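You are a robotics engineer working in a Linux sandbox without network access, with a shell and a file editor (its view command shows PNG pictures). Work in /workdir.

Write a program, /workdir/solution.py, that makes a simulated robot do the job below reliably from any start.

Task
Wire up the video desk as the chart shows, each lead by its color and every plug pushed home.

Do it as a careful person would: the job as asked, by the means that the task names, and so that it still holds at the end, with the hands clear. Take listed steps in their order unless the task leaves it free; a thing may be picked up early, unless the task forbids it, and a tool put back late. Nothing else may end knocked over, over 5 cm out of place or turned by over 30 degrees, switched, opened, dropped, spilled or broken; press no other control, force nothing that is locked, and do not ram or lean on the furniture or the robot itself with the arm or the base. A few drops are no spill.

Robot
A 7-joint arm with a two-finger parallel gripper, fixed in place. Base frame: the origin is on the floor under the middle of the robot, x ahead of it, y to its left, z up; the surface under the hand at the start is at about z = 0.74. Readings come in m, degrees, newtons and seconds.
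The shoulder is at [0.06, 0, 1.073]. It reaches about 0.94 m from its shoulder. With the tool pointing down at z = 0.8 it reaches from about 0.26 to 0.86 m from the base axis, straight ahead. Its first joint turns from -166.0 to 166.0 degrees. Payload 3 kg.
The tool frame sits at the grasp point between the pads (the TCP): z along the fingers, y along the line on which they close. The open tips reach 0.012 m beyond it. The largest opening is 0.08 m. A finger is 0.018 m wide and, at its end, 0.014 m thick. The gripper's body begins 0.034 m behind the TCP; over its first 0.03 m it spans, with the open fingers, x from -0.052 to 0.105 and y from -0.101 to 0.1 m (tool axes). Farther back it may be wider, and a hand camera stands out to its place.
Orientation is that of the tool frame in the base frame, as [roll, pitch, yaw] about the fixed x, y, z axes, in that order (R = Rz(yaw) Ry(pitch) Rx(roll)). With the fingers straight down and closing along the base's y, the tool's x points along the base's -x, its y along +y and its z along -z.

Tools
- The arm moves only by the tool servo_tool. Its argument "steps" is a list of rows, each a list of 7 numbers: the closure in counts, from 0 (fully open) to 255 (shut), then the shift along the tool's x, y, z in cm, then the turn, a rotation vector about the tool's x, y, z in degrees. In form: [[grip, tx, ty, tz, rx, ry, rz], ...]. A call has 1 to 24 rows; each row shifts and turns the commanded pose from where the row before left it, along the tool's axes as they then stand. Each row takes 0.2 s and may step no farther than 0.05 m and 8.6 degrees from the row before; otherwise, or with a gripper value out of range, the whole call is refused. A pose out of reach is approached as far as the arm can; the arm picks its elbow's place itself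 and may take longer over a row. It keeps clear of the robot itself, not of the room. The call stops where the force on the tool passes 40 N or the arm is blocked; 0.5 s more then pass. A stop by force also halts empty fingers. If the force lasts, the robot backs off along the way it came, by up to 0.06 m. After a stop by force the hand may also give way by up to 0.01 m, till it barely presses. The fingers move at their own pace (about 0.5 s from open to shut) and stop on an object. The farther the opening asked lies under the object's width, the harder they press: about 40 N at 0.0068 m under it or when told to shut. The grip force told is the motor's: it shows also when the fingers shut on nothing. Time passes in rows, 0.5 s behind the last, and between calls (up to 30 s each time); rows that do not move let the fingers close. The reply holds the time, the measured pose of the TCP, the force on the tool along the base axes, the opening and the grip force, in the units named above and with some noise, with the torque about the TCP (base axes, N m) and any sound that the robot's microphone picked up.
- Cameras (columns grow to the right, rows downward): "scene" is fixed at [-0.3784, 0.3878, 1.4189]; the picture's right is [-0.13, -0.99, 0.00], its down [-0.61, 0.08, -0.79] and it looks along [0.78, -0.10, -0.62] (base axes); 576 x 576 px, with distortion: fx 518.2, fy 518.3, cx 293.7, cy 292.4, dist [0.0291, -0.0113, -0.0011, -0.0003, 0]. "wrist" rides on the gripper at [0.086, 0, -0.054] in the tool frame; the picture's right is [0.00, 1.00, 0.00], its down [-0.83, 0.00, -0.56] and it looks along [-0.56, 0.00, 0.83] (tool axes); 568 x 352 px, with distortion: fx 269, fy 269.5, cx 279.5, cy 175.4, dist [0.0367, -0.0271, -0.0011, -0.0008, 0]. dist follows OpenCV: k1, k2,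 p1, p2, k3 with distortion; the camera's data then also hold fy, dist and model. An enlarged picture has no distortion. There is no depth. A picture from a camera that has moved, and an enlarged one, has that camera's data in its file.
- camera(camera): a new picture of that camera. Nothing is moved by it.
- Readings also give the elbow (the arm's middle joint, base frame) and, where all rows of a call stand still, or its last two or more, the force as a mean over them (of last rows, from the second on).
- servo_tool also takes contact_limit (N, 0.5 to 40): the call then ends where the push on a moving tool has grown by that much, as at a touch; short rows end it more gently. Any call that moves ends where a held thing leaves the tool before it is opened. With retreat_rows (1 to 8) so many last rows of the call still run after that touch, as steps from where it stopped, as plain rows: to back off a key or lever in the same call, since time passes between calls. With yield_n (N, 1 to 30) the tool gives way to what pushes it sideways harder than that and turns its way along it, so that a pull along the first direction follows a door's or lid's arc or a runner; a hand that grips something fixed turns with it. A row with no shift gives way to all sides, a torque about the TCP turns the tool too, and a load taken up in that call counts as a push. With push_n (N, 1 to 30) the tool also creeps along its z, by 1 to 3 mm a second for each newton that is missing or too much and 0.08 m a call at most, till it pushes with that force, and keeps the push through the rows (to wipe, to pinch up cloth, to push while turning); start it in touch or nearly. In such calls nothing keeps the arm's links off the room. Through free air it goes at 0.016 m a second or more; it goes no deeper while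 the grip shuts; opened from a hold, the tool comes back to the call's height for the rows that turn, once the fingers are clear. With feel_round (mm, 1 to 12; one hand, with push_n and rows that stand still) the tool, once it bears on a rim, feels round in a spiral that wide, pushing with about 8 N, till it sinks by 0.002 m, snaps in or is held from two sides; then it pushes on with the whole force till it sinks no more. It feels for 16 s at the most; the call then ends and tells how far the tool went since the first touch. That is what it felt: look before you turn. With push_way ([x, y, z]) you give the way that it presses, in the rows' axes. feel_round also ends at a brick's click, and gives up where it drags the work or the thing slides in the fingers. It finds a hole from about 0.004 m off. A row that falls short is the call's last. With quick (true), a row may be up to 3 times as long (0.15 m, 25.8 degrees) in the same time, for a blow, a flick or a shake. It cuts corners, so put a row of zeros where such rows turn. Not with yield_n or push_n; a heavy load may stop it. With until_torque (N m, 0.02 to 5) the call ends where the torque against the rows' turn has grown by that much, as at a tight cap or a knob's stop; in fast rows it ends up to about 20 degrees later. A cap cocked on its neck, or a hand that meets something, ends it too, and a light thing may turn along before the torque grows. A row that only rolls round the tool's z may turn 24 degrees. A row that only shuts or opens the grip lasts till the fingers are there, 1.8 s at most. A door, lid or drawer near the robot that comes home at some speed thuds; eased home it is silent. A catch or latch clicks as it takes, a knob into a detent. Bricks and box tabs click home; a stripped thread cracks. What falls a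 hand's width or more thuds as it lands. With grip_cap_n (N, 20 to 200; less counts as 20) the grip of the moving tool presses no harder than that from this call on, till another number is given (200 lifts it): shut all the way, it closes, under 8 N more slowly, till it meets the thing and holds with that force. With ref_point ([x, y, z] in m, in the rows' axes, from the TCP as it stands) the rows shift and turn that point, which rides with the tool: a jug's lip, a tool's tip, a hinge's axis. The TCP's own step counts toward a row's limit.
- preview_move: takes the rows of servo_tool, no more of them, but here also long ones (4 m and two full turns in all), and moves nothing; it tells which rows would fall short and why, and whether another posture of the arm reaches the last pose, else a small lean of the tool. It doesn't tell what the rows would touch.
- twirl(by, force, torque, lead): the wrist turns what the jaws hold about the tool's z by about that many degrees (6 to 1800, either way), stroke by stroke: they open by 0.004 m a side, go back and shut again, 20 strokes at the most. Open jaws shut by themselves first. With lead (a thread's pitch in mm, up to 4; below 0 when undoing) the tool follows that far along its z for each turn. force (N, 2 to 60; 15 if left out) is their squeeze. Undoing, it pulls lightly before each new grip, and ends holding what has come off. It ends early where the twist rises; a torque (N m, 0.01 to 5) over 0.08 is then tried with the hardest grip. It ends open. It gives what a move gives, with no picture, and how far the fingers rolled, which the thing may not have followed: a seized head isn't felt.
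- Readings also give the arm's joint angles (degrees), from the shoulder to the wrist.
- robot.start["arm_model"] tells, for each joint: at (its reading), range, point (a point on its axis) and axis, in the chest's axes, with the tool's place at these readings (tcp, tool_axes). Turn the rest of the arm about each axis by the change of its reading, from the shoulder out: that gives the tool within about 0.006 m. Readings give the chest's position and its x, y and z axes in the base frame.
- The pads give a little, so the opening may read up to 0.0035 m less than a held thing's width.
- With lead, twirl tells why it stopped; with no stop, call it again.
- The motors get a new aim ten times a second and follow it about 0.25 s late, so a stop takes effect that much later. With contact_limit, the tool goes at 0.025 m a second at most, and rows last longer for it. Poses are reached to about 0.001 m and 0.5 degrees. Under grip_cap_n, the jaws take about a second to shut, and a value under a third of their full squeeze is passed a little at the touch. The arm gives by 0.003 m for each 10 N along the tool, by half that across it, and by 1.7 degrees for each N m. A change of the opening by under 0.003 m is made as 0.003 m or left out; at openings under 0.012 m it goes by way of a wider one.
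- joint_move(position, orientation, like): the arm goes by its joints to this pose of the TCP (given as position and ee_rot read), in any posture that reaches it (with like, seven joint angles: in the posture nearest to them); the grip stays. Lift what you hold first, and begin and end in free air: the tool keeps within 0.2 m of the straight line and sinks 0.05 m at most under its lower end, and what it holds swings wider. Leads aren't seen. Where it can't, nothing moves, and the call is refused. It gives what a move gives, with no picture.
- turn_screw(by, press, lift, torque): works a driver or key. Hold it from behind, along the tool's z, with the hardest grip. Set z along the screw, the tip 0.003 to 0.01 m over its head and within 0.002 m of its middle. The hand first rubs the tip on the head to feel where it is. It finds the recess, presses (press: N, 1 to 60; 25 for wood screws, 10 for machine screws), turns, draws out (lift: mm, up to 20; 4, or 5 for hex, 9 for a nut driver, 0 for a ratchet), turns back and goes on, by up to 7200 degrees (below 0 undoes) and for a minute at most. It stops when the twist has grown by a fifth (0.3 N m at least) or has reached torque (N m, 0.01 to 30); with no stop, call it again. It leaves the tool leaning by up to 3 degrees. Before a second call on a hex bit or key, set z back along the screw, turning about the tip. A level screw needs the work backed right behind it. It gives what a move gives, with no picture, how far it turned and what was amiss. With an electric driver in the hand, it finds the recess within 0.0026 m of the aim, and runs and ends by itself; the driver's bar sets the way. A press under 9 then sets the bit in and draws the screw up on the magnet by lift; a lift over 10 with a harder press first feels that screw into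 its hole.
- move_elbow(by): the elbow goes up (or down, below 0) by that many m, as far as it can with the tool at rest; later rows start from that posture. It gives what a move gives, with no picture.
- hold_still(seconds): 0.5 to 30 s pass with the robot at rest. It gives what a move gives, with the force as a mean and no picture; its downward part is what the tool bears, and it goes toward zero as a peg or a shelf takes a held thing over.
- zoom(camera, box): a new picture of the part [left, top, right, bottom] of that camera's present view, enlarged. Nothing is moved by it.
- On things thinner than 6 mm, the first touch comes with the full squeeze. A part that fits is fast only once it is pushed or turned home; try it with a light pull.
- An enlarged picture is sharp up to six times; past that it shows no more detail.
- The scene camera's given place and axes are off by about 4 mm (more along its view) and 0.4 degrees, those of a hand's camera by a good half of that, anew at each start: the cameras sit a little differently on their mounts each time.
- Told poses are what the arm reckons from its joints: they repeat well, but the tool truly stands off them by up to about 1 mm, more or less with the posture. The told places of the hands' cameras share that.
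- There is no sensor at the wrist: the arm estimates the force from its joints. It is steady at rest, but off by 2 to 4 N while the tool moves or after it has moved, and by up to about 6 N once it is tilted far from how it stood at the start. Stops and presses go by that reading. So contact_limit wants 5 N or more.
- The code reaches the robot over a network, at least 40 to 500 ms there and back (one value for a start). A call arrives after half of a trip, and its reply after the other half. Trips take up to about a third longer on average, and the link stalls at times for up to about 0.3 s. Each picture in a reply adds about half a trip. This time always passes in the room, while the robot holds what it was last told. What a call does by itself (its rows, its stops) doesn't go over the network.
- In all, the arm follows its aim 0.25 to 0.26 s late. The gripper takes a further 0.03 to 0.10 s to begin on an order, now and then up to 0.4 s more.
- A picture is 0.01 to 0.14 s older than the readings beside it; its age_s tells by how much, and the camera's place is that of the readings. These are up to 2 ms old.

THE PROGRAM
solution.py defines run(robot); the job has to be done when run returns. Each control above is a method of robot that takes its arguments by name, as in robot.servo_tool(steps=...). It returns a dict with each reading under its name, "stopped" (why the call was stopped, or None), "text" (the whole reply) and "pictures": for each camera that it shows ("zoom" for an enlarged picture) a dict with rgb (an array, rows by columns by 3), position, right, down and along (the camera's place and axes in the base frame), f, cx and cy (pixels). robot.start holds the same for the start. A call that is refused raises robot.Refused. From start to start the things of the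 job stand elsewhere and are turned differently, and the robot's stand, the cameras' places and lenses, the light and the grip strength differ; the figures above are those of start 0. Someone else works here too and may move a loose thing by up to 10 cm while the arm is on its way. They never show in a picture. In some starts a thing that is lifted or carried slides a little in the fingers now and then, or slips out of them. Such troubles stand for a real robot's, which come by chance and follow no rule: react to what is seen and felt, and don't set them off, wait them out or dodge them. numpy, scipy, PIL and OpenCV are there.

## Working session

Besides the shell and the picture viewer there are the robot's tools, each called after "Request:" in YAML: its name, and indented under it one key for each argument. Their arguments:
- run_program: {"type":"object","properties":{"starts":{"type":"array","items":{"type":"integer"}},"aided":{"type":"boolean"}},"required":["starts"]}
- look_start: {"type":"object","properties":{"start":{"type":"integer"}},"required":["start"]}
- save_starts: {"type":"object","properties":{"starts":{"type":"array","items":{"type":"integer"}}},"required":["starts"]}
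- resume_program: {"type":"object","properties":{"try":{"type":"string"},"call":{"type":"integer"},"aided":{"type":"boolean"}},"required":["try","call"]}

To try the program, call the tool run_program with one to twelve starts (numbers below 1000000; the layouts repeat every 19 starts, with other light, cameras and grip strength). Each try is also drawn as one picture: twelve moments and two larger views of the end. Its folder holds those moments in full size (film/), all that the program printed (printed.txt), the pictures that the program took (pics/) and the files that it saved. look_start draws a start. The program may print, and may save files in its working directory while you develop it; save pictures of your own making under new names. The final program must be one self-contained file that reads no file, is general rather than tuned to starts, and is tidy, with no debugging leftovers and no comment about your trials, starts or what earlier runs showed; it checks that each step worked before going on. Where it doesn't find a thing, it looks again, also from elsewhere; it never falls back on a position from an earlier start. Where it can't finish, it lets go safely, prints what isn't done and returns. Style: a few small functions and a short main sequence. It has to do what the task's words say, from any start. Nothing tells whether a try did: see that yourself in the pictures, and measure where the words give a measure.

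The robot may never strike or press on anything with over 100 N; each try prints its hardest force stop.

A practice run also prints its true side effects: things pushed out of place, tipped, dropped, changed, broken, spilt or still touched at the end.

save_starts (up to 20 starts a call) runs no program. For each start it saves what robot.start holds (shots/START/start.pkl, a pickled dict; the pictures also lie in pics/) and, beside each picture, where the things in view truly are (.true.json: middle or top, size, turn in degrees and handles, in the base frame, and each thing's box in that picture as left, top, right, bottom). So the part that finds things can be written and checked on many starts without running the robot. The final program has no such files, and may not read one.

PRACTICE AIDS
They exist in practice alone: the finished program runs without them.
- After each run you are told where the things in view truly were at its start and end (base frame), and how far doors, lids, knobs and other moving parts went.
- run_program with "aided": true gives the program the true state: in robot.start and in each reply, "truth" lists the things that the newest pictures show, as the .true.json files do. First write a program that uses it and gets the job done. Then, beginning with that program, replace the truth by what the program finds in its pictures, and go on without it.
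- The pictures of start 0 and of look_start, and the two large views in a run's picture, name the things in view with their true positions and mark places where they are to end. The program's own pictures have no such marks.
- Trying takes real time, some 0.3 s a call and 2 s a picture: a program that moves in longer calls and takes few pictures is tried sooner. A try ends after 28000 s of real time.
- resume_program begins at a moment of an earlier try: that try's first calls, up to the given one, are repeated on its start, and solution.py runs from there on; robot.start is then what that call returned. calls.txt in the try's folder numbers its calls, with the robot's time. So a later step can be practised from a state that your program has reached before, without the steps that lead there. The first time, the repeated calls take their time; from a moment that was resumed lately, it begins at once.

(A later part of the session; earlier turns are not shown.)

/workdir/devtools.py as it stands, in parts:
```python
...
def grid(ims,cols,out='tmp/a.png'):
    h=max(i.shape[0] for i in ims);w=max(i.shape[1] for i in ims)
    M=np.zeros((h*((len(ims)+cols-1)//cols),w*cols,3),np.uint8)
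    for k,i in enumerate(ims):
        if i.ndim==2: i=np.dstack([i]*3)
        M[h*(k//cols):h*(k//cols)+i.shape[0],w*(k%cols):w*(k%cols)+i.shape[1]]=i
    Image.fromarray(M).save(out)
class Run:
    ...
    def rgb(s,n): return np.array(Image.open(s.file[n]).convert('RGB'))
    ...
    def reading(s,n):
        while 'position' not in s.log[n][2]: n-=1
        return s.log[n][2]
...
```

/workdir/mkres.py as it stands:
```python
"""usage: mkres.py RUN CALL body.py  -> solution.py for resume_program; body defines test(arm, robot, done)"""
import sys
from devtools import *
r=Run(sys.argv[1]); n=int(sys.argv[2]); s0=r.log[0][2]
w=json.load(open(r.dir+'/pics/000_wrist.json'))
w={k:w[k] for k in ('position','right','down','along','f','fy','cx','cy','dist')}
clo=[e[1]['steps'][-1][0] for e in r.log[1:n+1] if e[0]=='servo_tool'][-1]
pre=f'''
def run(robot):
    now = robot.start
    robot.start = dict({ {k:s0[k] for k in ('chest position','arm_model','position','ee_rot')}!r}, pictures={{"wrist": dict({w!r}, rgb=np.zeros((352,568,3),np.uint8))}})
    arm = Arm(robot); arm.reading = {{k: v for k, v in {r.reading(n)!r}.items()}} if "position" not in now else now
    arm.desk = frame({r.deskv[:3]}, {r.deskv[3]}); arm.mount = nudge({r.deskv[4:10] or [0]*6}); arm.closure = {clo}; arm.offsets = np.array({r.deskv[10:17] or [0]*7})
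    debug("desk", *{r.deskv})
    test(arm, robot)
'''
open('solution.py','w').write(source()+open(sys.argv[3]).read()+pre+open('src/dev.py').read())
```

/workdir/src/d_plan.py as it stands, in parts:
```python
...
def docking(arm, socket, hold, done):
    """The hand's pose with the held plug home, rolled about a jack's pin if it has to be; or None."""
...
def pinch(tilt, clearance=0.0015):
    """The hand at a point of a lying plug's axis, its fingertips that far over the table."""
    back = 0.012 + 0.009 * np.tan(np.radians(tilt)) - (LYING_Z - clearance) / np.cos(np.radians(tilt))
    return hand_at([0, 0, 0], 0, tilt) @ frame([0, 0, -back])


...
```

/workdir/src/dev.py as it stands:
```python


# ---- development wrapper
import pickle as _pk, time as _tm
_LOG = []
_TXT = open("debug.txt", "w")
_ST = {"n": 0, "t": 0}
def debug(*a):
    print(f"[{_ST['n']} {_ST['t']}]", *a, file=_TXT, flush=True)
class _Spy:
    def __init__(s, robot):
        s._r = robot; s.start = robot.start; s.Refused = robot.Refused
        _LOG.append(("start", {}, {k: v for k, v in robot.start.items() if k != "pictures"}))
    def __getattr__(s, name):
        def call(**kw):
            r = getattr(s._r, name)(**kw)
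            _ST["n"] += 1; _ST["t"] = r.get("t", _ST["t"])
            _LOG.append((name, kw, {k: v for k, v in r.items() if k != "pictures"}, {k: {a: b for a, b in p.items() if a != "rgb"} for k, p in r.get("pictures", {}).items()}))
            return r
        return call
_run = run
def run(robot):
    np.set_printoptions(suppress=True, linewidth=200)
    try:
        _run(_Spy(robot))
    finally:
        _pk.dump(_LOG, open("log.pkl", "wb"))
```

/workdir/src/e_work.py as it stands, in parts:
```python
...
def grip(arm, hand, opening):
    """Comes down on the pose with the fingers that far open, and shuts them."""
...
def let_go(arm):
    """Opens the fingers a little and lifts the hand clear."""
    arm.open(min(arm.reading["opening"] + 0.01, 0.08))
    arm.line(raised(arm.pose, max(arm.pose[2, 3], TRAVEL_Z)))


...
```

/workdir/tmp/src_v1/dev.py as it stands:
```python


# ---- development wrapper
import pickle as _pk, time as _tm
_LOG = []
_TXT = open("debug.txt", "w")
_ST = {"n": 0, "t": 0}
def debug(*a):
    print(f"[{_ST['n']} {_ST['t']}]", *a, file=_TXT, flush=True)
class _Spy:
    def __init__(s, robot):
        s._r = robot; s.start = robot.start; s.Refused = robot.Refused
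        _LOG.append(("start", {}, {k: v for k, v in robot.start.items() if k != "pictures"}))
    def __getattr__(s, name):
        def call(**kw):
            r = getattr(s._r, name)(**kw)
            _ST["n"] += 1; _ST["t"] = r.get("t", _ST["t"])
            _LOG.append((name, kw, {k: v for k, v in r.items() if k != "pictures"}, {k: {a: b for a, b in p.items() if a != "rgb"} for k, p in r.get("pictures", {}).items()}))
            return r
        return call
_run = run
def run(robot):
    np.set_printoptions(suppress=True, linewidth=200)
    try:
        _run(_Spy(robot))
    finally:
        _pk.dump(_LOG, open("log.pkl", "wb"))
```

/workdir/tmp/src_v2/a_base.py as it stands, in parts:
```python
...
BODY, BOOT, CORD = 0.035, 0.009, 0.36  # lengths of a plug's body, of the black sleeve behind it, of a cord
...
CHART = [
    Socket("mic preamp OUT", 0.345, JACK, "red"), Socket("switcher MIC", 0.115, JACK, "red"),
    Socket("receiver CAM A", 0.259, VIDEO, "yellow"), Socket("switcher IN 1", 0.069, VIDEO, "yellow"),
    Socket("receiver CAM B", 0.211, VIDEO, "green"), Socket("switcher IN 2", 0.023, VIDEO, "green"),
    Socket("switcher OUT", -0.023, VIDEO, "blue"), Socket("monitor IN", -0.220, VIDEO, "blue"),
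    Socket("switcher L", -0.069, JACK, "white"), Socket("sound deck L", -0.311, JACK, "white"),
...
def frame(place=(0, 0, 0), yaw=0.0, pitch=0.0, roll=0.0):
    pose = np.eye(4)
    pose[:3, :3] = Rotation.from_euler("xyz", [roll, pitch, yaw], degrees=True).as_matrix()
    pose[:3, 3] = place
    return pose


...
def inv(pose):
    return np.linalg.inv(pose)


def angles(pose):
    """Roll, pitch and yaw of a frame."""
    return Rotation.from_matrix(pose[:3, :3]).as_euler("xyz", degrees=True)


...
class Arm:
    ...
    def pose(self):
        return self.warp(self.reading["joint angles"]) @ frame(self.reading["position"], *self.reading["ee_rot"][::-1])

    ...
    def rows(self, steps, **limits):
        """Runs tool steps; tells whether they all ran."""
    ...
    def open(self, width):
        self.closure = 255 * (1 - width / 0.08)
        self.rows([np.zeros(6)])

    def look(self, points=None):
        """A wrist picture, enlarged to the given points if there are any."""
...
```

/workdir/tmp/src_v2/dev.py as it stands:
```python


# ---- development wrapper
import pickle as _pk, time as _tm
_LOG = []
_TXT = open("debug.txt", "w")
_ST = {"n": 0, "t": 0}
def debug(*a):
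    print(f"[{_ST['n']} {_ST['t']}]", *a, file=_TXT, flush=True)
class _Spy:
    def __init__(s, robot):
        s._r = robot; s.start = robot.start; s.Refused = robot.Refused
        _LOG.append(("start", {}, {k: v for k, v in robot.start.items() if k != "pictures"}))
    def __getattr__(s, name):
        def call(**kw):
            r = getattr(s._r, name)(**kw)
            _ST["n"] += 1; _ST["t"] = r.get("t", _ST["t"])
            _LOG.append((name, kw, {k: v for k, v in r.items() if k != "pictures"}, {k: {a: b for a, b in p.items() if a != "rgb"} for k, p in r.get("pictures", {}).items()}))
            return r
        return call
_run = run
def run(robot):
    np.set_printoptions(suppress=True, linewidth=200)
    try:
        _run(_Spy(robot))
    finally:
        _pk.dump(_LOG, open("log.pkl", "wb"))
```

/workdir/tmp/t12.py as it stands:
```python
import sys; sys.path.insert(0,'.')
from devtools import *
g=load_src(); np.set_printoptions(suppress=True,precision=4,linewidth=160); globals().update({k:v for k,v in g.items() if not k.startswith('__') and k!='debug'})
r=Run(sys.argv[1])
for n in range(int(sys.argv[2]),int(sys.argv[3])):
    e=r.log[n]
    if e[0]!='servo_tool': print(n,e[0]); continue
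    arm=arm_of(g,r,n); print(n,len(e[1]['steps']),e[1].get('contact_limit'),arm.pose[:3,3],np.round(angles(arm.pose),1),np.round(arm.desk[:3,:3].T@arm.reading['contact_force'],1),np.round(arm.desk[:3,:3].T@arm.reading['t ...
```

```bash
cd /workdir && cut -c1-130 runs/018*/debug.txt
```

```text
[0 0] desk 0.6117494687150553 0.37066877547946303 0.7397956974672995 44.931848935613736 -0.0012134313401406444 0.00104701949324926
[10 84.2] MOVE inspect
[13 90.0]   seat mic preamp OUT [-6. -0.  0.] [ 0.  -0.1  0.4] 0.46 1.0
[13 90.0]   seat mic preamp OUT [-10.9  -0.   -0.1] [ 0.  -0.1  0.5] 0.46 1.0
[13 90.0]   seat mic preamp OUT [-15.4  -0.1  -0.2] [-0.  -0.2  0.6] 0.46 1.0
[13 90.0]   seat mic preamp OUT [-18.2  -0.1  -0.3] [-0.  -0.2  0.7] 0.98 1.0
[13 90.0] PROUD mic preamp OUT 0.018296110185900747
[18 96.9] closed 0.0066 [-0.8, 0.3, -0.5] [0.0004 0.0003 0.0009]
[19 99.5] press [-0.0587  0.3457  0.0438] [-4.1 -3.5  3.9] 0 False
[21 101.6] MOVE inspect
[24 104.3]   seat mic preamp OUT [-5.8  0.4 -0.1] [-0.  -0.1 -0.3] 0.46 1.0
[24 104.3]   seat mic preamp OUT [-11.6   0.4  -0.3] [-0.1 -0.2 -0.1] 1.0 1.0
[24 104.3] PROUD mic preamp OUT 0.011636937264747287
[29 111.3] closed 0.0063 [-3.5, -1.8, 1.5] [-0.0003  0.0002 -0.0003]
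[30 113.3] press [-0.0576  0.3449  0.0424] [-3.9  0.2  2.7] 0 False
[42 130.1] hover [-0.0506 -0.012   0.0075] [0.  0.  7.9]
[47 138.7] closed 0.0201 [-0.9, -0.4, 0.7] [-0.0006 -0.0003  0.0001]
[62 162.8] hover [-0.0311 -0.0372  0.0075] [ 0.   0.  -5.3]
[67 171.5] closed 0.0201 [-0.4, -2.4, 1.3] [ 0.0005 -0.0005 -0.    ]
[82 195.6] hover [-0.0292 -0.039   0.0075] [  0.   0. -10.]
[87 204.5] closed 0.0201 [-1.6, -0.3, 0.0] [-0.0001  0.0004 -0.0002]
```

```bash
cd /workdir && python3 tmp/t12.py 018_start34 14 32 | cut -c1-150; python3 - <<'EOF'
from devtools import *
r=Run('018_start34'); print(r.log[19][2]['stopped'], r.log[19][1]); print(r.log[30][2]['stopped'])
print(sorted(glob.glob(r.dir+'/film/*')))
ims=[r.rgb(13),r.rgb(24)]+[np.array(Image.open(f).convert('RGB')) for f in sorted(glob.glob(r.dir+'/film/*'))[2:4]]
grid(ims,2)
EOF
```

```text
14 1 None [-0.0305  0.345   0.1615] [ 179.9  -11.9 -179.9] [-1.3 -1.1  0.1] [-0.03 -0.3   0.07] 0.0264 
15 4 None [-0.0652  0.3445  0.1312] [-180.     5.8  179.8] [-1.8 -1.1  0.2] [ 0.07 -0.11  0.06] 0.0264 
16 3 None [-0.0649  0.3459  0.0726] [-180.     5.8 -179.7] [0.  0.  0.4] [-0.13  0.01  0.17] 0.0264 
17 7 8 [-0.0646  0.3452  0.0437] [-180.     6.1 -180. ] [-0.4  0.4 -0.7] [-0.14 -0.06 -0.02] 0.0264 
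18 1 None [-0.0646  0.3453  0.0438] [-180.     6.1 -179.9] [-0.4  0.8 -0.5] [-0.13 -0.09  0.02] 0.0066 
19 15 None [-0.0587  0.3457  0.0438] [-179.6    5.  -179.9] [-4.1 -3.5  3.9] [ 0.11 -0.11 -0.04] 0.0063 stopped in row 11: the force o
20 1 None [-0.0587  0.3456  0.0429] [-179.6    5.  -179.9] [-2.  -1.3  0.6] [ 0.14 -0.21 -0.02] 0.0162 
21 3 None [-0.0589  0.3457  0.1104] [-179.6    5.  -179.9] [ 0.1 -1.1 -0.5] [ 0.08  0.06 -0.03] 0.0162 
22 1 None [-0.0588  0.3458  0.1103] [-179.6    5.  -179.9] [ 0.1 -1.1 -0.4] [ 0.1   0.07 -0.05] 0.0801 
23 4 None [-0.0313  0.3446  0.1593] [-180.   -12.1 -179.7] [-1.5 -0.4  0.2] [ 0.01 -0.17 -0.12] 0.0801 
24 zoom
25 1 None [-0.0313  0.3446  0.1593] [-180.   -12.1 -179.7] [-1.5 -0.4  0.3] [ 0.04 -0.16 -0.13] 0.0261 
26 4 None [-0.058   0.3452  0.13  ] [179.9   5.9 179.7] [-0.6 -0.3  0.2] [-0.06  0.1   0.06] 0.0261 
27 3 None [-0.0586  0.3457  0.0729] [ 179.9    5.9 -179.8] [-1.5 -0.5  0.2] [-0.06 -0.11  0.02] 0.0261 
28 8 8 [-0.0585  0.3449  0.0424] [ 179.9    5.9 -179.8] [-1.8 -0.5  1.5] [-0.09 -0.13  0.09] 0.0261 
29 1 None [-0.0587  0.3452  0.0426] [-179.9    6.1 -180. ] [-3.7  1.2  1.5] [-0.09 -0.21  0.13] 0.0063 
30 11 None [-0.0576  0.3449  0.0424] [-179.5    5.   179.9] [-3.9  0.2  2.7] [-0.08 -0.16  0.01] 0.0063 stopped in row 8: the force on
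31 1 None [-0.0575  0.3449  0.0415] [-179.5    5.  -180. ] [-2.3  0.1  0.5] [-0.11 -0.18 -0.05] 0.0162 
stopped in row 11: the force on the tool passed its limit at 43 N (the readings are from after the stop); the commanded pose is now the measured one {'steps': [[255.0, -0.19886281424856142, -0.00042856635455378045, 0.021293131287386927, 0.0, 0.0, 0.0], [255.0, -0.19886281424856142, -0.00042856635455378045, 0.021293131287386927, 0.0, 0.0, 0.0], [255.0, -0.19886281424856142, -0.00042856635455378045, 0.021293131287386927, 0.0, 0.0, 0.0], [255.0, -0.19886281424856142, -0.00042856635455378045, 0.021293131287386927, 0.0, 0.0, 0.0], [255.0, -0.19886281424856142, -0.00042856635455378045, 0.021293131287386927, 0.0, 0.0, 0.0], [255.0, -0.19886281424856142, -0.00042856635455378045, 0.021293131287386927, 0.0, 0.0, 0.0], [255.0, -0.19886281424856142, -0.00042856635455378045, 0.021293131287386927, 0.0, 0.0, 0.0], [255.0, -0.19886281424856142, -0.00042856635455378045, 0.021293131287386927, 0.0, 0.0, 0.0], [255.0, -0.19886281424856142, -0.00042856635455378045, 0.021293131287386927, 0.0, 0.0, 0.0], [255.0, -0.19886281424856142, -0.00042856635455378045, 0.021293131287386927, 0.0, 0.0, 0.0], [255.0, -0.19886281424856142, -0.00042856635455378045, 0.021293131287386927, 0.0, 0.0, 0.0], [255.0, -0.19886281424856142, -0.00042856635455378045, 0.021293131287386927, 0.0, 0.0, 0.0], [255.0, -0.19886281424856142, -0.00042856635455378045, 0.021293131287386927, 0.0, 0.0, 0.0], [255.0, -0.19886281424856142, -0.00042856635455378045, 0.021293131287386927, 0.0, 0.0, 0.0], [255.0, 0.0, 0.0, 0.0, 0.0, 0.0, 0.0]]}
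stopped in row 8: the force on the tool passed its limit at 42 N (the readings are from after the stop); the commanded pose is now the measured one
['runs/018_start34/film/00_0s.png', 'runs/018_start34/film/01_17s.png', 'runs/018_start34/film/02_33s.png', 'runs/018_start34/film/03_54s.png', 'runs/018_start34/film/04_70s.png', 'runs/018_start34/film/05_90s.png', 'runs/018_start34/film/06_102s.png', 'runs/018_start34/film/07_121s.png', 'runs/018_start34/film/08_148s.png', 'runs/018_start34/film/09_167s.png', 'runs/018_start34/film/10_180s.png', 'runs/018_start34/film/11_209s.png']
```

View /workdir/tmp/a.png

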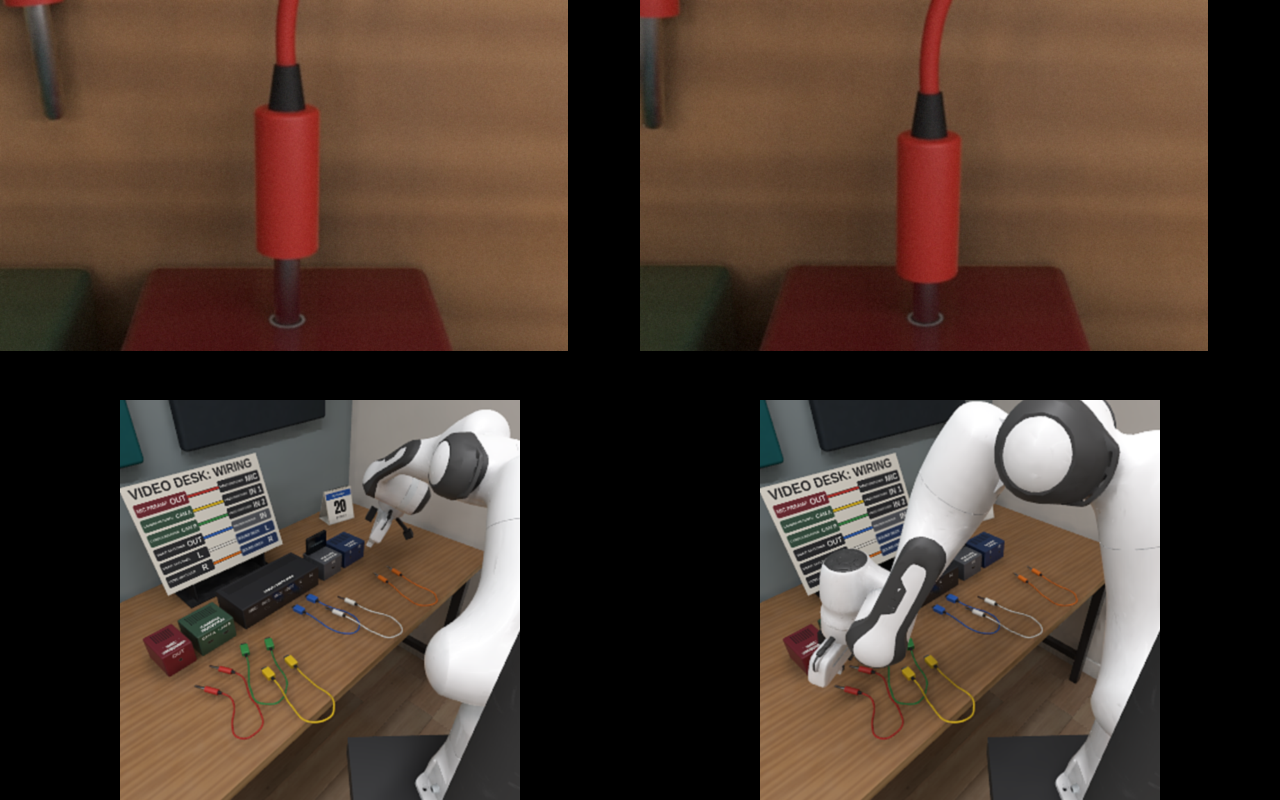

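```bash
cd /workdir && cat > tmp/body.py <<'EOF'

def test(arm, robot):
    def show(tag):
        print(tag, np.round(arm.pose[:3, 3], 4), np.round(angles(arm.pose), 1), np.round(arm.desk[:3, :3].T @ arm.reading["contact_force"], 1), np.round(arm.desk[:3, :3].T @ arm.reading["torque"], 2), (arm.reading["stopped"] or "")[:70], dict(arm.heard))
    socket = CHART[0]
    let_go(arm)
    dock = docking(arm, socket, inv(frame([-BODY / 2 - 0.011, 0, 0]) @ pinch(6)), [])
    grip(arm, frame([-0.018, 0, 0]) @ dock, 0.026); show("grip")
    step = [*(0.2 * arm.pose[0, :3]), 0, 0, 0]
    for i in range(8):
        ok = arm.rows([step] * 2, yield_n=3); show("yield")
        if not ok or arm.heard["snap"]: break
    arm.look()
EOF
python3 mkres.py 016_start34 51 tmp/body.py
```

```text
(no output)
```

Request:
resume_program:
  try: "016_start34"
  call: 51

```text
start 34: the program ran to its end; ended at 87 s after 14 calls; force stops 0; side effects: vd red lead a is still touched; picture: runs/019_start34/film.png
truly, at the start (base frame, m): red lead middle [0.244, 0.447, 0.743]; red jack plug middle [0.295, 0.538, 0.747], turned -19.0 degrees; red jack plug middle [0.357, 0.516, 0.747], turned -19.0 degrees; yellow lead middle [0.266, 0.303, 0.744]; yellow video plug middle [0.338, 0.398, 0.748], turned -54.0 degrees; yellow video plug middle [0.376, 0.343, 0.747], turned -53.0 degrees; green lead middle [0.323, 0.402, 0.743]; green video plug middle [0.421, 0.468, 0.747], turned -72.0 degrees; green video plug middle [0.441, 0.405, 0.747], turned -72.0 degrees; blue lead middle [0.541, 0.217, 0.743]; blue video plug middle [0.584, 0.327, 0.747], turned -37.0 degrees; blue video plug middle [0.636, 0.287, 0.747], turned -37.0 degrees; white lead middle [0.522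, 0.099, 0.744]; white jack plug middle [0.57, 0.218, 0.748], turned -37.0 degrees; white jack plug middle [0.623, 0.178, 0.747], turned -37.0 degrees; orange lead middle [0.662, -0.044, 0.743]
truly, at the end (base frame, m): red lead middle [0.256, 0.548, 0.751]; red jack plug middle [0.363, 0.61, 0.776], turned -45.0 degrees; red jack plug middle [0.363, 0.51, 0.748], turned -52.0 degrees; yellow lead middle [0.266, 0.303, 0.744]; yellow video plug middle [0.338, 0.398, 0.748], turned -54.0 degrees; yellow video plug middle [0.376, 0.343, 0.747], turned -53.0 degrees; green lead middle [0.323, 0.402, 0.743]; green video plug middle [0.421, 0.468, 0.747], turned -72.0 degrees; green video plug middle [0.441, 0.405, 0.747], turned -72.0 degrees; blue lead middle [0.541, 0.217, 0.743]; blue video plug middle [0.584, 0.327, 0.747], turned -37.0 degrees; blue video plug middle [0.636, 0.287, 0.747], turned -37.0 degrees; white lead middle [0.522, 0.099, 0.744]; white jack plug middle [0.57, 0.218, 0.748], turned -37.0 degrees; white jack plug middle [0.623, 0.178, 0.747], turned -37.0 degrees; orange lead middle [0.662, -0.044, 0.743]
grip [-0.0646  0.3441  0.0435] [-179.7    5.8  179.9] [-0.3 -1.4  0.9] [-0.01 -0.13  0.1 ]  {}
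yield [-0.0637  0.3454  0.0423] [-179.6    5.4  179.9] [-9.  -2.1  0.9] [-0.04 -0.04 -0.01]  {}
yield [-0.0611  0.3459  0.0429] [-179.8    5.3 -179.7] [-13.2  -1.8   1.9] [-0.01 -0.11  0.16]  {}
yield [-0.0576  0.3454  0.0433] [-179.9    5.7 -179.6] [-16.3  -2.4   3.9] [-0.11 -0.16  0.01]  {}
yield [-0.0575  0.3455  0.0433] [-179.7    5.6 -179.8] [-28.   -3.3   6.5] [-0.13 -0.1  -0.1 ]  {}
yield [-0.0498  0.3457  0.0444] [-179.9    7.9  179.2] [-15.6  -0.    0.5] [-0.29  0.02 -0.07]  {}
yield [-0.0459  0.3451  0.044 ] [-179.7    8.1  179.5] [-14.3  -0.6   0.3] [-0.08 -0.01  0.04]  {'snap': 1}
```

```bash
cd /workdir; wc -l src/*.py; cat src/a_base.py src/b_row.py
```

```text
  232 src/a_base.py
  138 src/b_row.py
  302 src/c_plugs.py
  204 src/d_plan.py
   27 src/dev.py
  258 src/e_work.py
 1161 total
"""Wires up the video desk: finds the row of devices, then plugs in both ends of each lead.

Lengths are in metres and angles in degrees. Places are in the desk frame: its origin is on the
table under the middle of the switcher's front, x runs into the devices, y to the left, z up.
A plug's frame is in the middle of its body, with x towards its tip.
"""
from collections import Counter, namedtuple
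from itertools import islice, product, takewhile

import cv2
import numpy as np
from scipy.optimize import least_squares
from scipy.spatial.transform import Rotation

Kind = namedtuple("Kind", "name width height nose")
JACK = Kind("jack", 0.0147, 0.0147, 0.030)
VIDEO = Kind("video", 0.021, 0.015, 0.009)
BODY, BOOT, CORD = 0.035, 0.009, 0.36  # lengths of a plug's body, of the black sleeve behind it, of a cord

Socket = namedtuple("Socket", "name y kind colour")
CHART = [
    Socket("mic preamp OUT", 0.345, JACK, "red"), Socket("switcher MIC", 0.115, JACK, "red"),
    Socket("receiver CAM A", 0.259, VIDEO, "yellow"), Socket("switcher IN 1", 0.069, VIDEO, "yellow"),
    Socket("receiver CAM B", 0.211, VIDEO, "green"), Socket("switcher IN 2", 0.023, VIDEO, "green"),
    Socket("switcher OUT", -0.023, VIDEO, "blue"), Socket("monitor IN", -0.220, VIDEO, "blue"),
    Socket("switcher L", -0.069, JACK, "white"), Socket("sound deck L", -0.311, JACK, "white"),
    Socket("switcher R", -0.115, JACK, "orange"), Socket("sound deck R", -0.359, JACK, "orange"),
]
MATES = {a: b for a in CHART for b in CHART if a != b and a.colour == b.colour}
SOCKET_Z = 0.036
LYING_Z = 0.0075  # height of the axis of a plug on the table

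Device = namedtuple("Device", "paint y width depth height")
DEVICES = [
    Device("maroon", 0.345, 0.08, 0.09, 0.070), Device("green", 0.235, 0.11, 0.09, 0.070),
    Device("black", 0.0, 0.30, 0.12, 0.075), Device("grey", -0.220, 0.09, 0.09, 0.070),
    Device("navy", -0.335, 0.11, 0.09, 0.070),
]
TABLE_Z = 0.74
CAMERA_POSE = np.array([[0, -0.827, -0.562, 0.086], [1, 0, 0, 0],  # the wrist camera in the tool frame
                        [0, -0.562, 0.827, -0.054], [0, 0, 0, 1]])


class Trouble(Exception):
    """A step did not work out."""


# ---------------------------------------------------------------- geometry

def frame(place=(0, 0, 0), yaw=0.0, pitch=0.0, roll=0.0):
    pose = np.eye(4)
    pose[:3, :3] = Rotation.from_euler("xyz", [roll, pitch, yaw], degrees=True).as_matrix()
    pose[:3, 3] = place
    return pose


def nudge(step):
    """The frame for a shift (first three numbers) and a rotation vector (last three)."""
    pose = frame(step[:3])
    pose[:3, :3] = Rotation.from_rotvec(step[3:], degrees=True).as_matrix()
    return pose


def apply(pose, points):
    return np.asarray(points, float) @ pose[:3, :3].T + pose[:3, 3]


def inv(pose):
    return np.linalg.inv(pose)


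def angles(pose):
    """Roll, pitch and yaw of a frame."""
    return Rotation.from_matrix(pose[:3, :3]).as_euler("xyz", degrees=True)


def box_corners(xs, ys, zs):
    return np.array(list(product(xs, ys, zs)), float)


def hand_at(place, yaw=0.0, tilt=0.0):
    """The tool pointing down, its camera looking along yaw, its fingers tilted that way."""
    return frame(place, yaw, 180 - tilt)


def raised(hand, z):
    return frame([0, 0, z - hand[2, 3]]) @ hand


def hand_looking_at(target, distance, yaw=0.0, tilt=0.0):
    return hand_at(target, yaw, tilt) @ frame(-apply(CAMERA_POSE, [0, 0, distance]))


class View:
    """A picture and the pose of its camera."""

    def __init__(self, picture, joints=None):
        self.told = frame(picture["position"])
        self.told[:3, :3] = Rotation.from_matrix(
            np.column_stack([picture[axis] for axis in ("right", "down", "along")])).as_matrix()
        self.pose, self.joints = self.told, joints
        self.rgb = np.ascontiguousarray(picture["rgb"])
        self.focal = np.array([picture["f"], picture.get("fy", picture["f"])])
        self.centre = np.array([picture["cx"], picture["cy"]])
        self.radial = picture.get("dist", (0.0, 0.0))[:2]
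        self.fingers = []  # convex solids that hide a part of the picture

    def project(self, points):
        seen = apply(inv(self.pose), points)
        flat = seen[..., :2] / np.maximum(seen[..., 2:], 1e-4)
        r2 = np.minimum((flat ** 2).sum(-1, keepdims=True), 2.0)
        return flat * (1 + self.radial[0] * r2 + self.radial[1] * r2 ** 2) * self.focal + self.centre

    def scale(self, point):
        """Pixels per metre at that point."""
        return self.focal[0] / apply(inv(self.pose), point)[2]

    def sample(self, points, image=None):
        """Values of the picture, or of an image of its size, at a grid of points in space."""
        pixels = self.project(points).astype(np.float32)
        return cv2.remap(self.rgb if image is None else image, pixels, None, cv2.INTER_LINEAR)


# ---------------------------------------------------------------- the arm

class Arm:
    """The robot, moved and read in the desk frame."""

    def __init__(self, robot):
        self.robot, self.reading, self.model = robot, robot.start, robot.start["arm_model"]
        self.chest = frame(robot.start["chest position"])
        self.desk = frame([0, 0, TABLE_Z])  # in the base frame
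        self.mount = np.eye(4)  # how the wrist camera sits off its told pose
        self.offsets = np.zeros(7)  # how the joints stand off their readings
        self.closure = 0.0
        self.heard = Counter()

    def warp(self, joints):
        """Takes what the arm reckons at these joint readings, in the base frame, to the desk frame."""
        told = true = self.chest
        for turn, offset, point, axis in zip(np.subtract(joints, self.model["at"]), self.offsets,
                                             np.array(self.model["point"]), np.array(self.model["axis"])):
            told, true = (chain @ nudge([*point, *axis * angle]) @ nudge([*-point, 0, 0, 0])
                          for chain, angle in ((told, turn), (true, turn + offset)))
        return inv(self.desk) @ true @ inv(told)

    @property
    def pose(self):
        return self.warp(self.reading["joint angles"]) @ frame(self.reading["position"], *self.reading["ee_rot"][::-1])

    def place(self, view):
        """Sets the pose of a wrist view's camera."""
        view.pose = self.warp(view.joints) @ view.told @ self.mount
        return view

    def reaches(self, hand):
        """Whether the pose is well within the arm's length and the wrist's turn."""
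        pose = self.desk @ hand
        wrist = apply(pose, [0, 0, -0.207]) - apply(self.chest, self.model["point"][1])
        along = wrist @ pose[:3, 2]
        across = np.linalg.norm(wrist - along * pose[:3, 2])
        turn = angles(frame(yaw=np.degrees(np.arctan2(wrist[1], wrist[0]))).T @ pose @ hand_at([0, 0, 0]))[2]
        return np.hypot(across - 0.088, along) < 0.705 and -105 < turn < 150

    def listen(self, reply):
        """Counts the sounds that a reply tells of, and hands it on."""
        for line in reply["text"].splitlines():
            if line.startswith("heard"):
                self.heard.update(sound for sound in ("snap", "pop") if sound in line)
        return reply

    def rows(self, steps, **limits):
        """Runs tool steps; tells whether they all ran."""
        for first in range(0, len(steps), 24):
            rows = [[self.closure, *map(float, step)] for step in steps[first:first + 24]]
            self.reading = self.listen(self.robot.servo_tool(steps=rows, **limits))
            if self.reading["stopped"]:
                return False
        return True

    def line(self, goal, stride=0.035, **limits):
        """Goes straight to the pose; tells whether nothing stopped it."""
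        now = self.pose
        shift = goal[:3, 3] - now[:3, 3]
        turn = Rotation.from_matrix(now[:3, :3].T @ goal[:3, :3]).as_rotvec(degrees=True)
        count = int(max(np.linalg.norm(shift) / stride, np.linalg.norm(turn) / 7)) + 1
        steps = [[*(100 * shift / count) @ (now @ nudge([0, 0, 0, *turn * i / count]))[:3, :3], *turn / count]
                 for i in range(count)]
        return self.rows(steps + [np.zeros(6)], **limits)

    def go(self, goal, within=0.004, **options):
        """Goes to the pose through free air, correcting till it is that near."""
        for _ in range(3):
            if not self.line(goal, **options):
                raise Trouble("the arm was stopped: " + self.reading["stopped"])
            miss = np.linalg.norm(self.pose[:3, 3] - goal[:3, 3])
            if miss < within:
                return
        if miss > 0.004:
            raise Trouble("the arm does not get there")

    def straighten(self):
        """Brings the elbow back up from wherever it has drifted."""
        self.reading = self.listen(self.robot.move_elbow(by=0.2))

    def open(self, width):
        self.closure = 255 * (1 - width / 0.08)
        self.rows([np.zeros(6)])

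    def look(self, points=None):
        """A wrist picture, enlarged to the given points if there are any."""
        if points is None:
            picture = self.listen(self.robot.camera(camera="wrist"))["pictures"]["wrist"]
        else:
            whole = View(self.robot.start["pictures"]["wrist"])
            whole.pose = self.pose @ CAMERA_POSE
            pixels, size = whole.project(points), np.array(whole.rgb.shape[1::-1])
            span = size * np.clip(np.max(np.ptp(pixels, axis=0) / size), 1 / 6, 1)
            corner = np.clip((pixels.min(0) + pixels.max(0) - span) / 2, 0, size - span)
            box = [int(edge) for edge in (*corner, *(corner + span))]
            picture = self.listen(self.robot.zoom(camera="wrist", box=box))["pictures"]["zoom"]
        view, gap = self.place(View(picture, self.reading["joint angles"])), self.reading["opening"] / 2
        view.fingers = [apply(self.pose, box_corners((-0.011, 0.011), (side * (gap - 0.002), side * (gap + 0.03)),
                                                     (-0.03, 0.015))) for side in (-1, 1)]
        return view

    def look_from_scene(self):
        view = View(self.robot.camera(camera="scene")["pictures"]["scene"])
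        view.pose = inv(self.desk) @ view.told
        return view


# ---------------------------------------------------------------- finding the devices

def paints(rgb):
    """Masks of the devices' paints and of the wooden table."""
    level = np.log(cv2.GaussianBlur(rgb, (0, 0), 1).astype(np.float32) + 8)
    red, blue = level[..., 0] - level[..., 1], level[..., 2] - level[..., 1]
    light = np.exp(level.max(-1))
    plain = (abs(red) < 0.3) & (abs(blue) < 0.25)
    return {"maroon": (red > 0.65) & (blue > -0.1), "green": (red < -0.1) & (blue < -0.1),
            "navy": (blue > 0.25) & (red < 0.05), "black": plain & (light < 80),
            "grey": plain & (light > 40) & (light < 150),
            "wood": (red > 0.15) & (red < 0.65) & (blue < -0.2) & (light > 55)}


def row_marks():
    """Points on and beside the devices, by the paint that shows there."""
    marks = {"wood": [(0.01, side * 0.405, 0) for side in (-1, 1)]}
    for device in DEVICES:
        ys = device.y + np.linspace(-1, 1, 3) * (device.width / 2 - 0.008)
        marks[device.paint] = [(x, y, z) for y in ys for x, z in (
            (0, 0.008), (0.005, device.height), (device.depth - 0.03, device.height))]
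        marks["wood"] += [(-0.01, y, 0) for y in ys]
    return marks


def row_likeness(views, poses):
    """For each pose (x, y, yaw) of the row, the share of its marks that the views bear out."""
    cos, sin = np.cos(np.radians(poses[:, 2:])), np.sin(np.radians(poses[:, 2:]))
    score = np.zeros(len(poses))
    for view in views:
        masks = paints(view.rgb)
        for paint, points in row_marks().items():
            x, y, z = np.array(points).T
            mask = cv2.GaussianBlur(masks[paint].astype(np.float32), (0, 0), 1.5)
            spots = np.stack([poses[:, :1] + cos * x - sin * y, poses[:, 1:2] + sin * x + cos * y,
                              z + 0 * cos], -1)
            seen = [view.sample(part, mask) for part in np.array_split(spots, len(spots) // 30000 + 1)]
            score += np.vstack(seen).mean(1) * (0.1 if paint in ("black", "grey") else 0.2)
    return score / len(views)


def fit_row(views, poses):
    """The likeliest pose of the row near any of the given ones, and its likeness."""
    around = np.array(list(product((-1, 0, 1), repeat=3))) * [0.01, 0.01, 1.5]
    for scale in (1, 1, 0.5, 0.5, 0.25, 0.25):
        best = poses[np.argsort(-row_likeness(views, poses))[:30]]
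        poses = np.unique((best[:, None] + scale * around).reshape(-1, 3), axis=0)
    score = row_likeness(views, poses)
    x, y, yaw = poses[score.argmax()]
    return frame([x, y, 0], yaw), score.max()


def find_row(arm):
    """Sets the desk frame to about a centimetre, from the scene picture and then from the front."""
    reach, bearing, skew = np.array(list(product(
        np.arange(0.45, 0.95, 0.025), np.arange(-150, 150, 2.0), np.arange(-40, 41, 4.0)))).T
    anywhere = np.column_stack([reach * np.cos(np.radians(bearing)), reach * np.sin(np.radians(bearing)),
                                bearing + skew])
    nearby = np.array(list(product(np.arange(-0.12, 0.13, 0.015), np.arange(-0.12, 0.13, 0.015),
                                   np.arange(-15, 16, 2.5))))
    for swing in (0, 35, -70, 70):
        arm.desk = frame([0, 0, TABLE_Z])
        if swing:
            arm.go(frame(yaw=swing) @ arm.pose)
        arm.desk = arm.desk @ fit_row([arm.look_from_scene()], anywhere)[0]
        arm.go(hand_at([-0.25, 0, 0.30], tilt=5))
        pose, likeness = fit_row([arm.look()], nearby)
        if likeness > 0.6:
            arm.desk = arm.desk @ pose
            return
    raise Trouble("the devices were not found")


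FACE_STEP = 0.00025  # size of a pixel in a straightened picture of the devices' fronts


def rim_pattern(kind):
    """The bright rim round a socket's mouth, as in a straightened picture."""
    y, z = np.meshgrid(np.arange(-42, 43) * FACE_STEP, np.arange(-26, 27) * FACE_STEP)
    off = np.hypot(y, z) - 0.0041 if kind is JACK else np.maximum(abs(y) - 0.00795, abs(z) - 0.00315)
    return np.exp(-(off / 0.0006) ** 2).astype(np.float32)


def find_rim(view, socket, slack):
    """Where the socket's mouth shows on the devices' front plane, if it does."""
    pattern = rim_pattern(socket.kind)
    rows, columns = (np.arange(-(n // 2) - int(slack / FACE_STEP), n // 2 + int(slack / FACE_STEP) + 1)
                     for n in pattern.shape)
    y, z = np.meshgrid(socket.y + columns * FACE_STEP, SOCKET_Z + rows * FACE_STEP)
    face = view.sample(np.dstack([0 * y, y, z])).min(-1).astype(np.float32)
    lines = cv2.morphologyEx(face, cv2.MORPH_TOPHAT, np.ones((9, 9)))
    _, likeness, _, (column, row) = cv2.minMaxLoc(cv2.matchTemplate(lines, pattern, cv2.TM_CCOEFF_NORMED))
    spot = row + pattern.shape[0] // 2, column + pattern.shape[1] // 2
    return np.array([0, y[spot], z[spot]]) if likeness > 0.6 else None


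def calibrate(arm, views, slack):
    """Corrects the desk frame, the camera's mount and the joints' zeros so that the sockets show where they belong.

    Gives the sockets that then do.
    """
    sights = [(view, socket, find_rim(view, socket, slack)) for view in views for socket in CHART]
    sights = [(view, socket, view.project(spot)) for view, socket, spot in sights if spot is not None]
    if len(sights) < len(CHART):
        return set()
    start = frame([*arm.desk[:2, 3], TABLE_Z], angles(arm.desk)[2])

    def misses(q):
        arm.desk, arm.mount, arm.offsets = start @ frame(q[:3], q[3]), nudge(q[4:10]), q[10:]
        for view in views:
            arm.place(view)
        return np.array([(view.project([0, socket.y, SOCKET_Z]) - pixel) / view.scale([0, socket.y, SOCKET_Z])
                         for view, socket, pixel in sights])

    spread, q = np.array([0.05, 0.05, 0.0003, 10] + [0.003] * 3 + [0.25] * 3 + [0.15] * 7), np.zeros(17)
    for within in (0.01, 0.001):
        q = least_squares(lambda q: np.append(np.arctan(misses(q) / within) * within / 0.0002, q / spread),
                          q, x_scale=spread, max_nfev=20).x
    miss = np.hypot(*misses(q).T)
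    debug("calib", len(sights), np.round(q * ([1000] * 3 + [1] + [1000] * 3 + [1] * 10), 2), np.round(np.percentile(miss * 1000, [50, 90, 100]), 2))
    return {socket for (_, socket, _), off in zip(sights, miss) if off < 0.001}


def survey(arm):
    """Finds the row, then measures its sockets from several sides."""
    for _ in range(3):
        find_row(arm)
        views = []
        for y, side in ((0.28, 1), (0.07, -1), (-0.08, 1), (-0.29, -1)):
            for distance, yaw, tilt in ((0.25, 28 * side, 0), (0.19, 0, 12), (0.22, -28 * side, 25)):
                arm.go(hand_looking_at([0, y, SOCKET_Z], distance, yaw, tilt))
                views.append(arm.look([[0, y + way * 0.11, SOCKET_Z] for way in (-1, 1)]))
        calibrate(arm, views, 0.018)
        if len(calibrate(arm, views, 0.004)) >= len(CHART) - 1:
            return
    raise Trouble("the sockets were not found")
```

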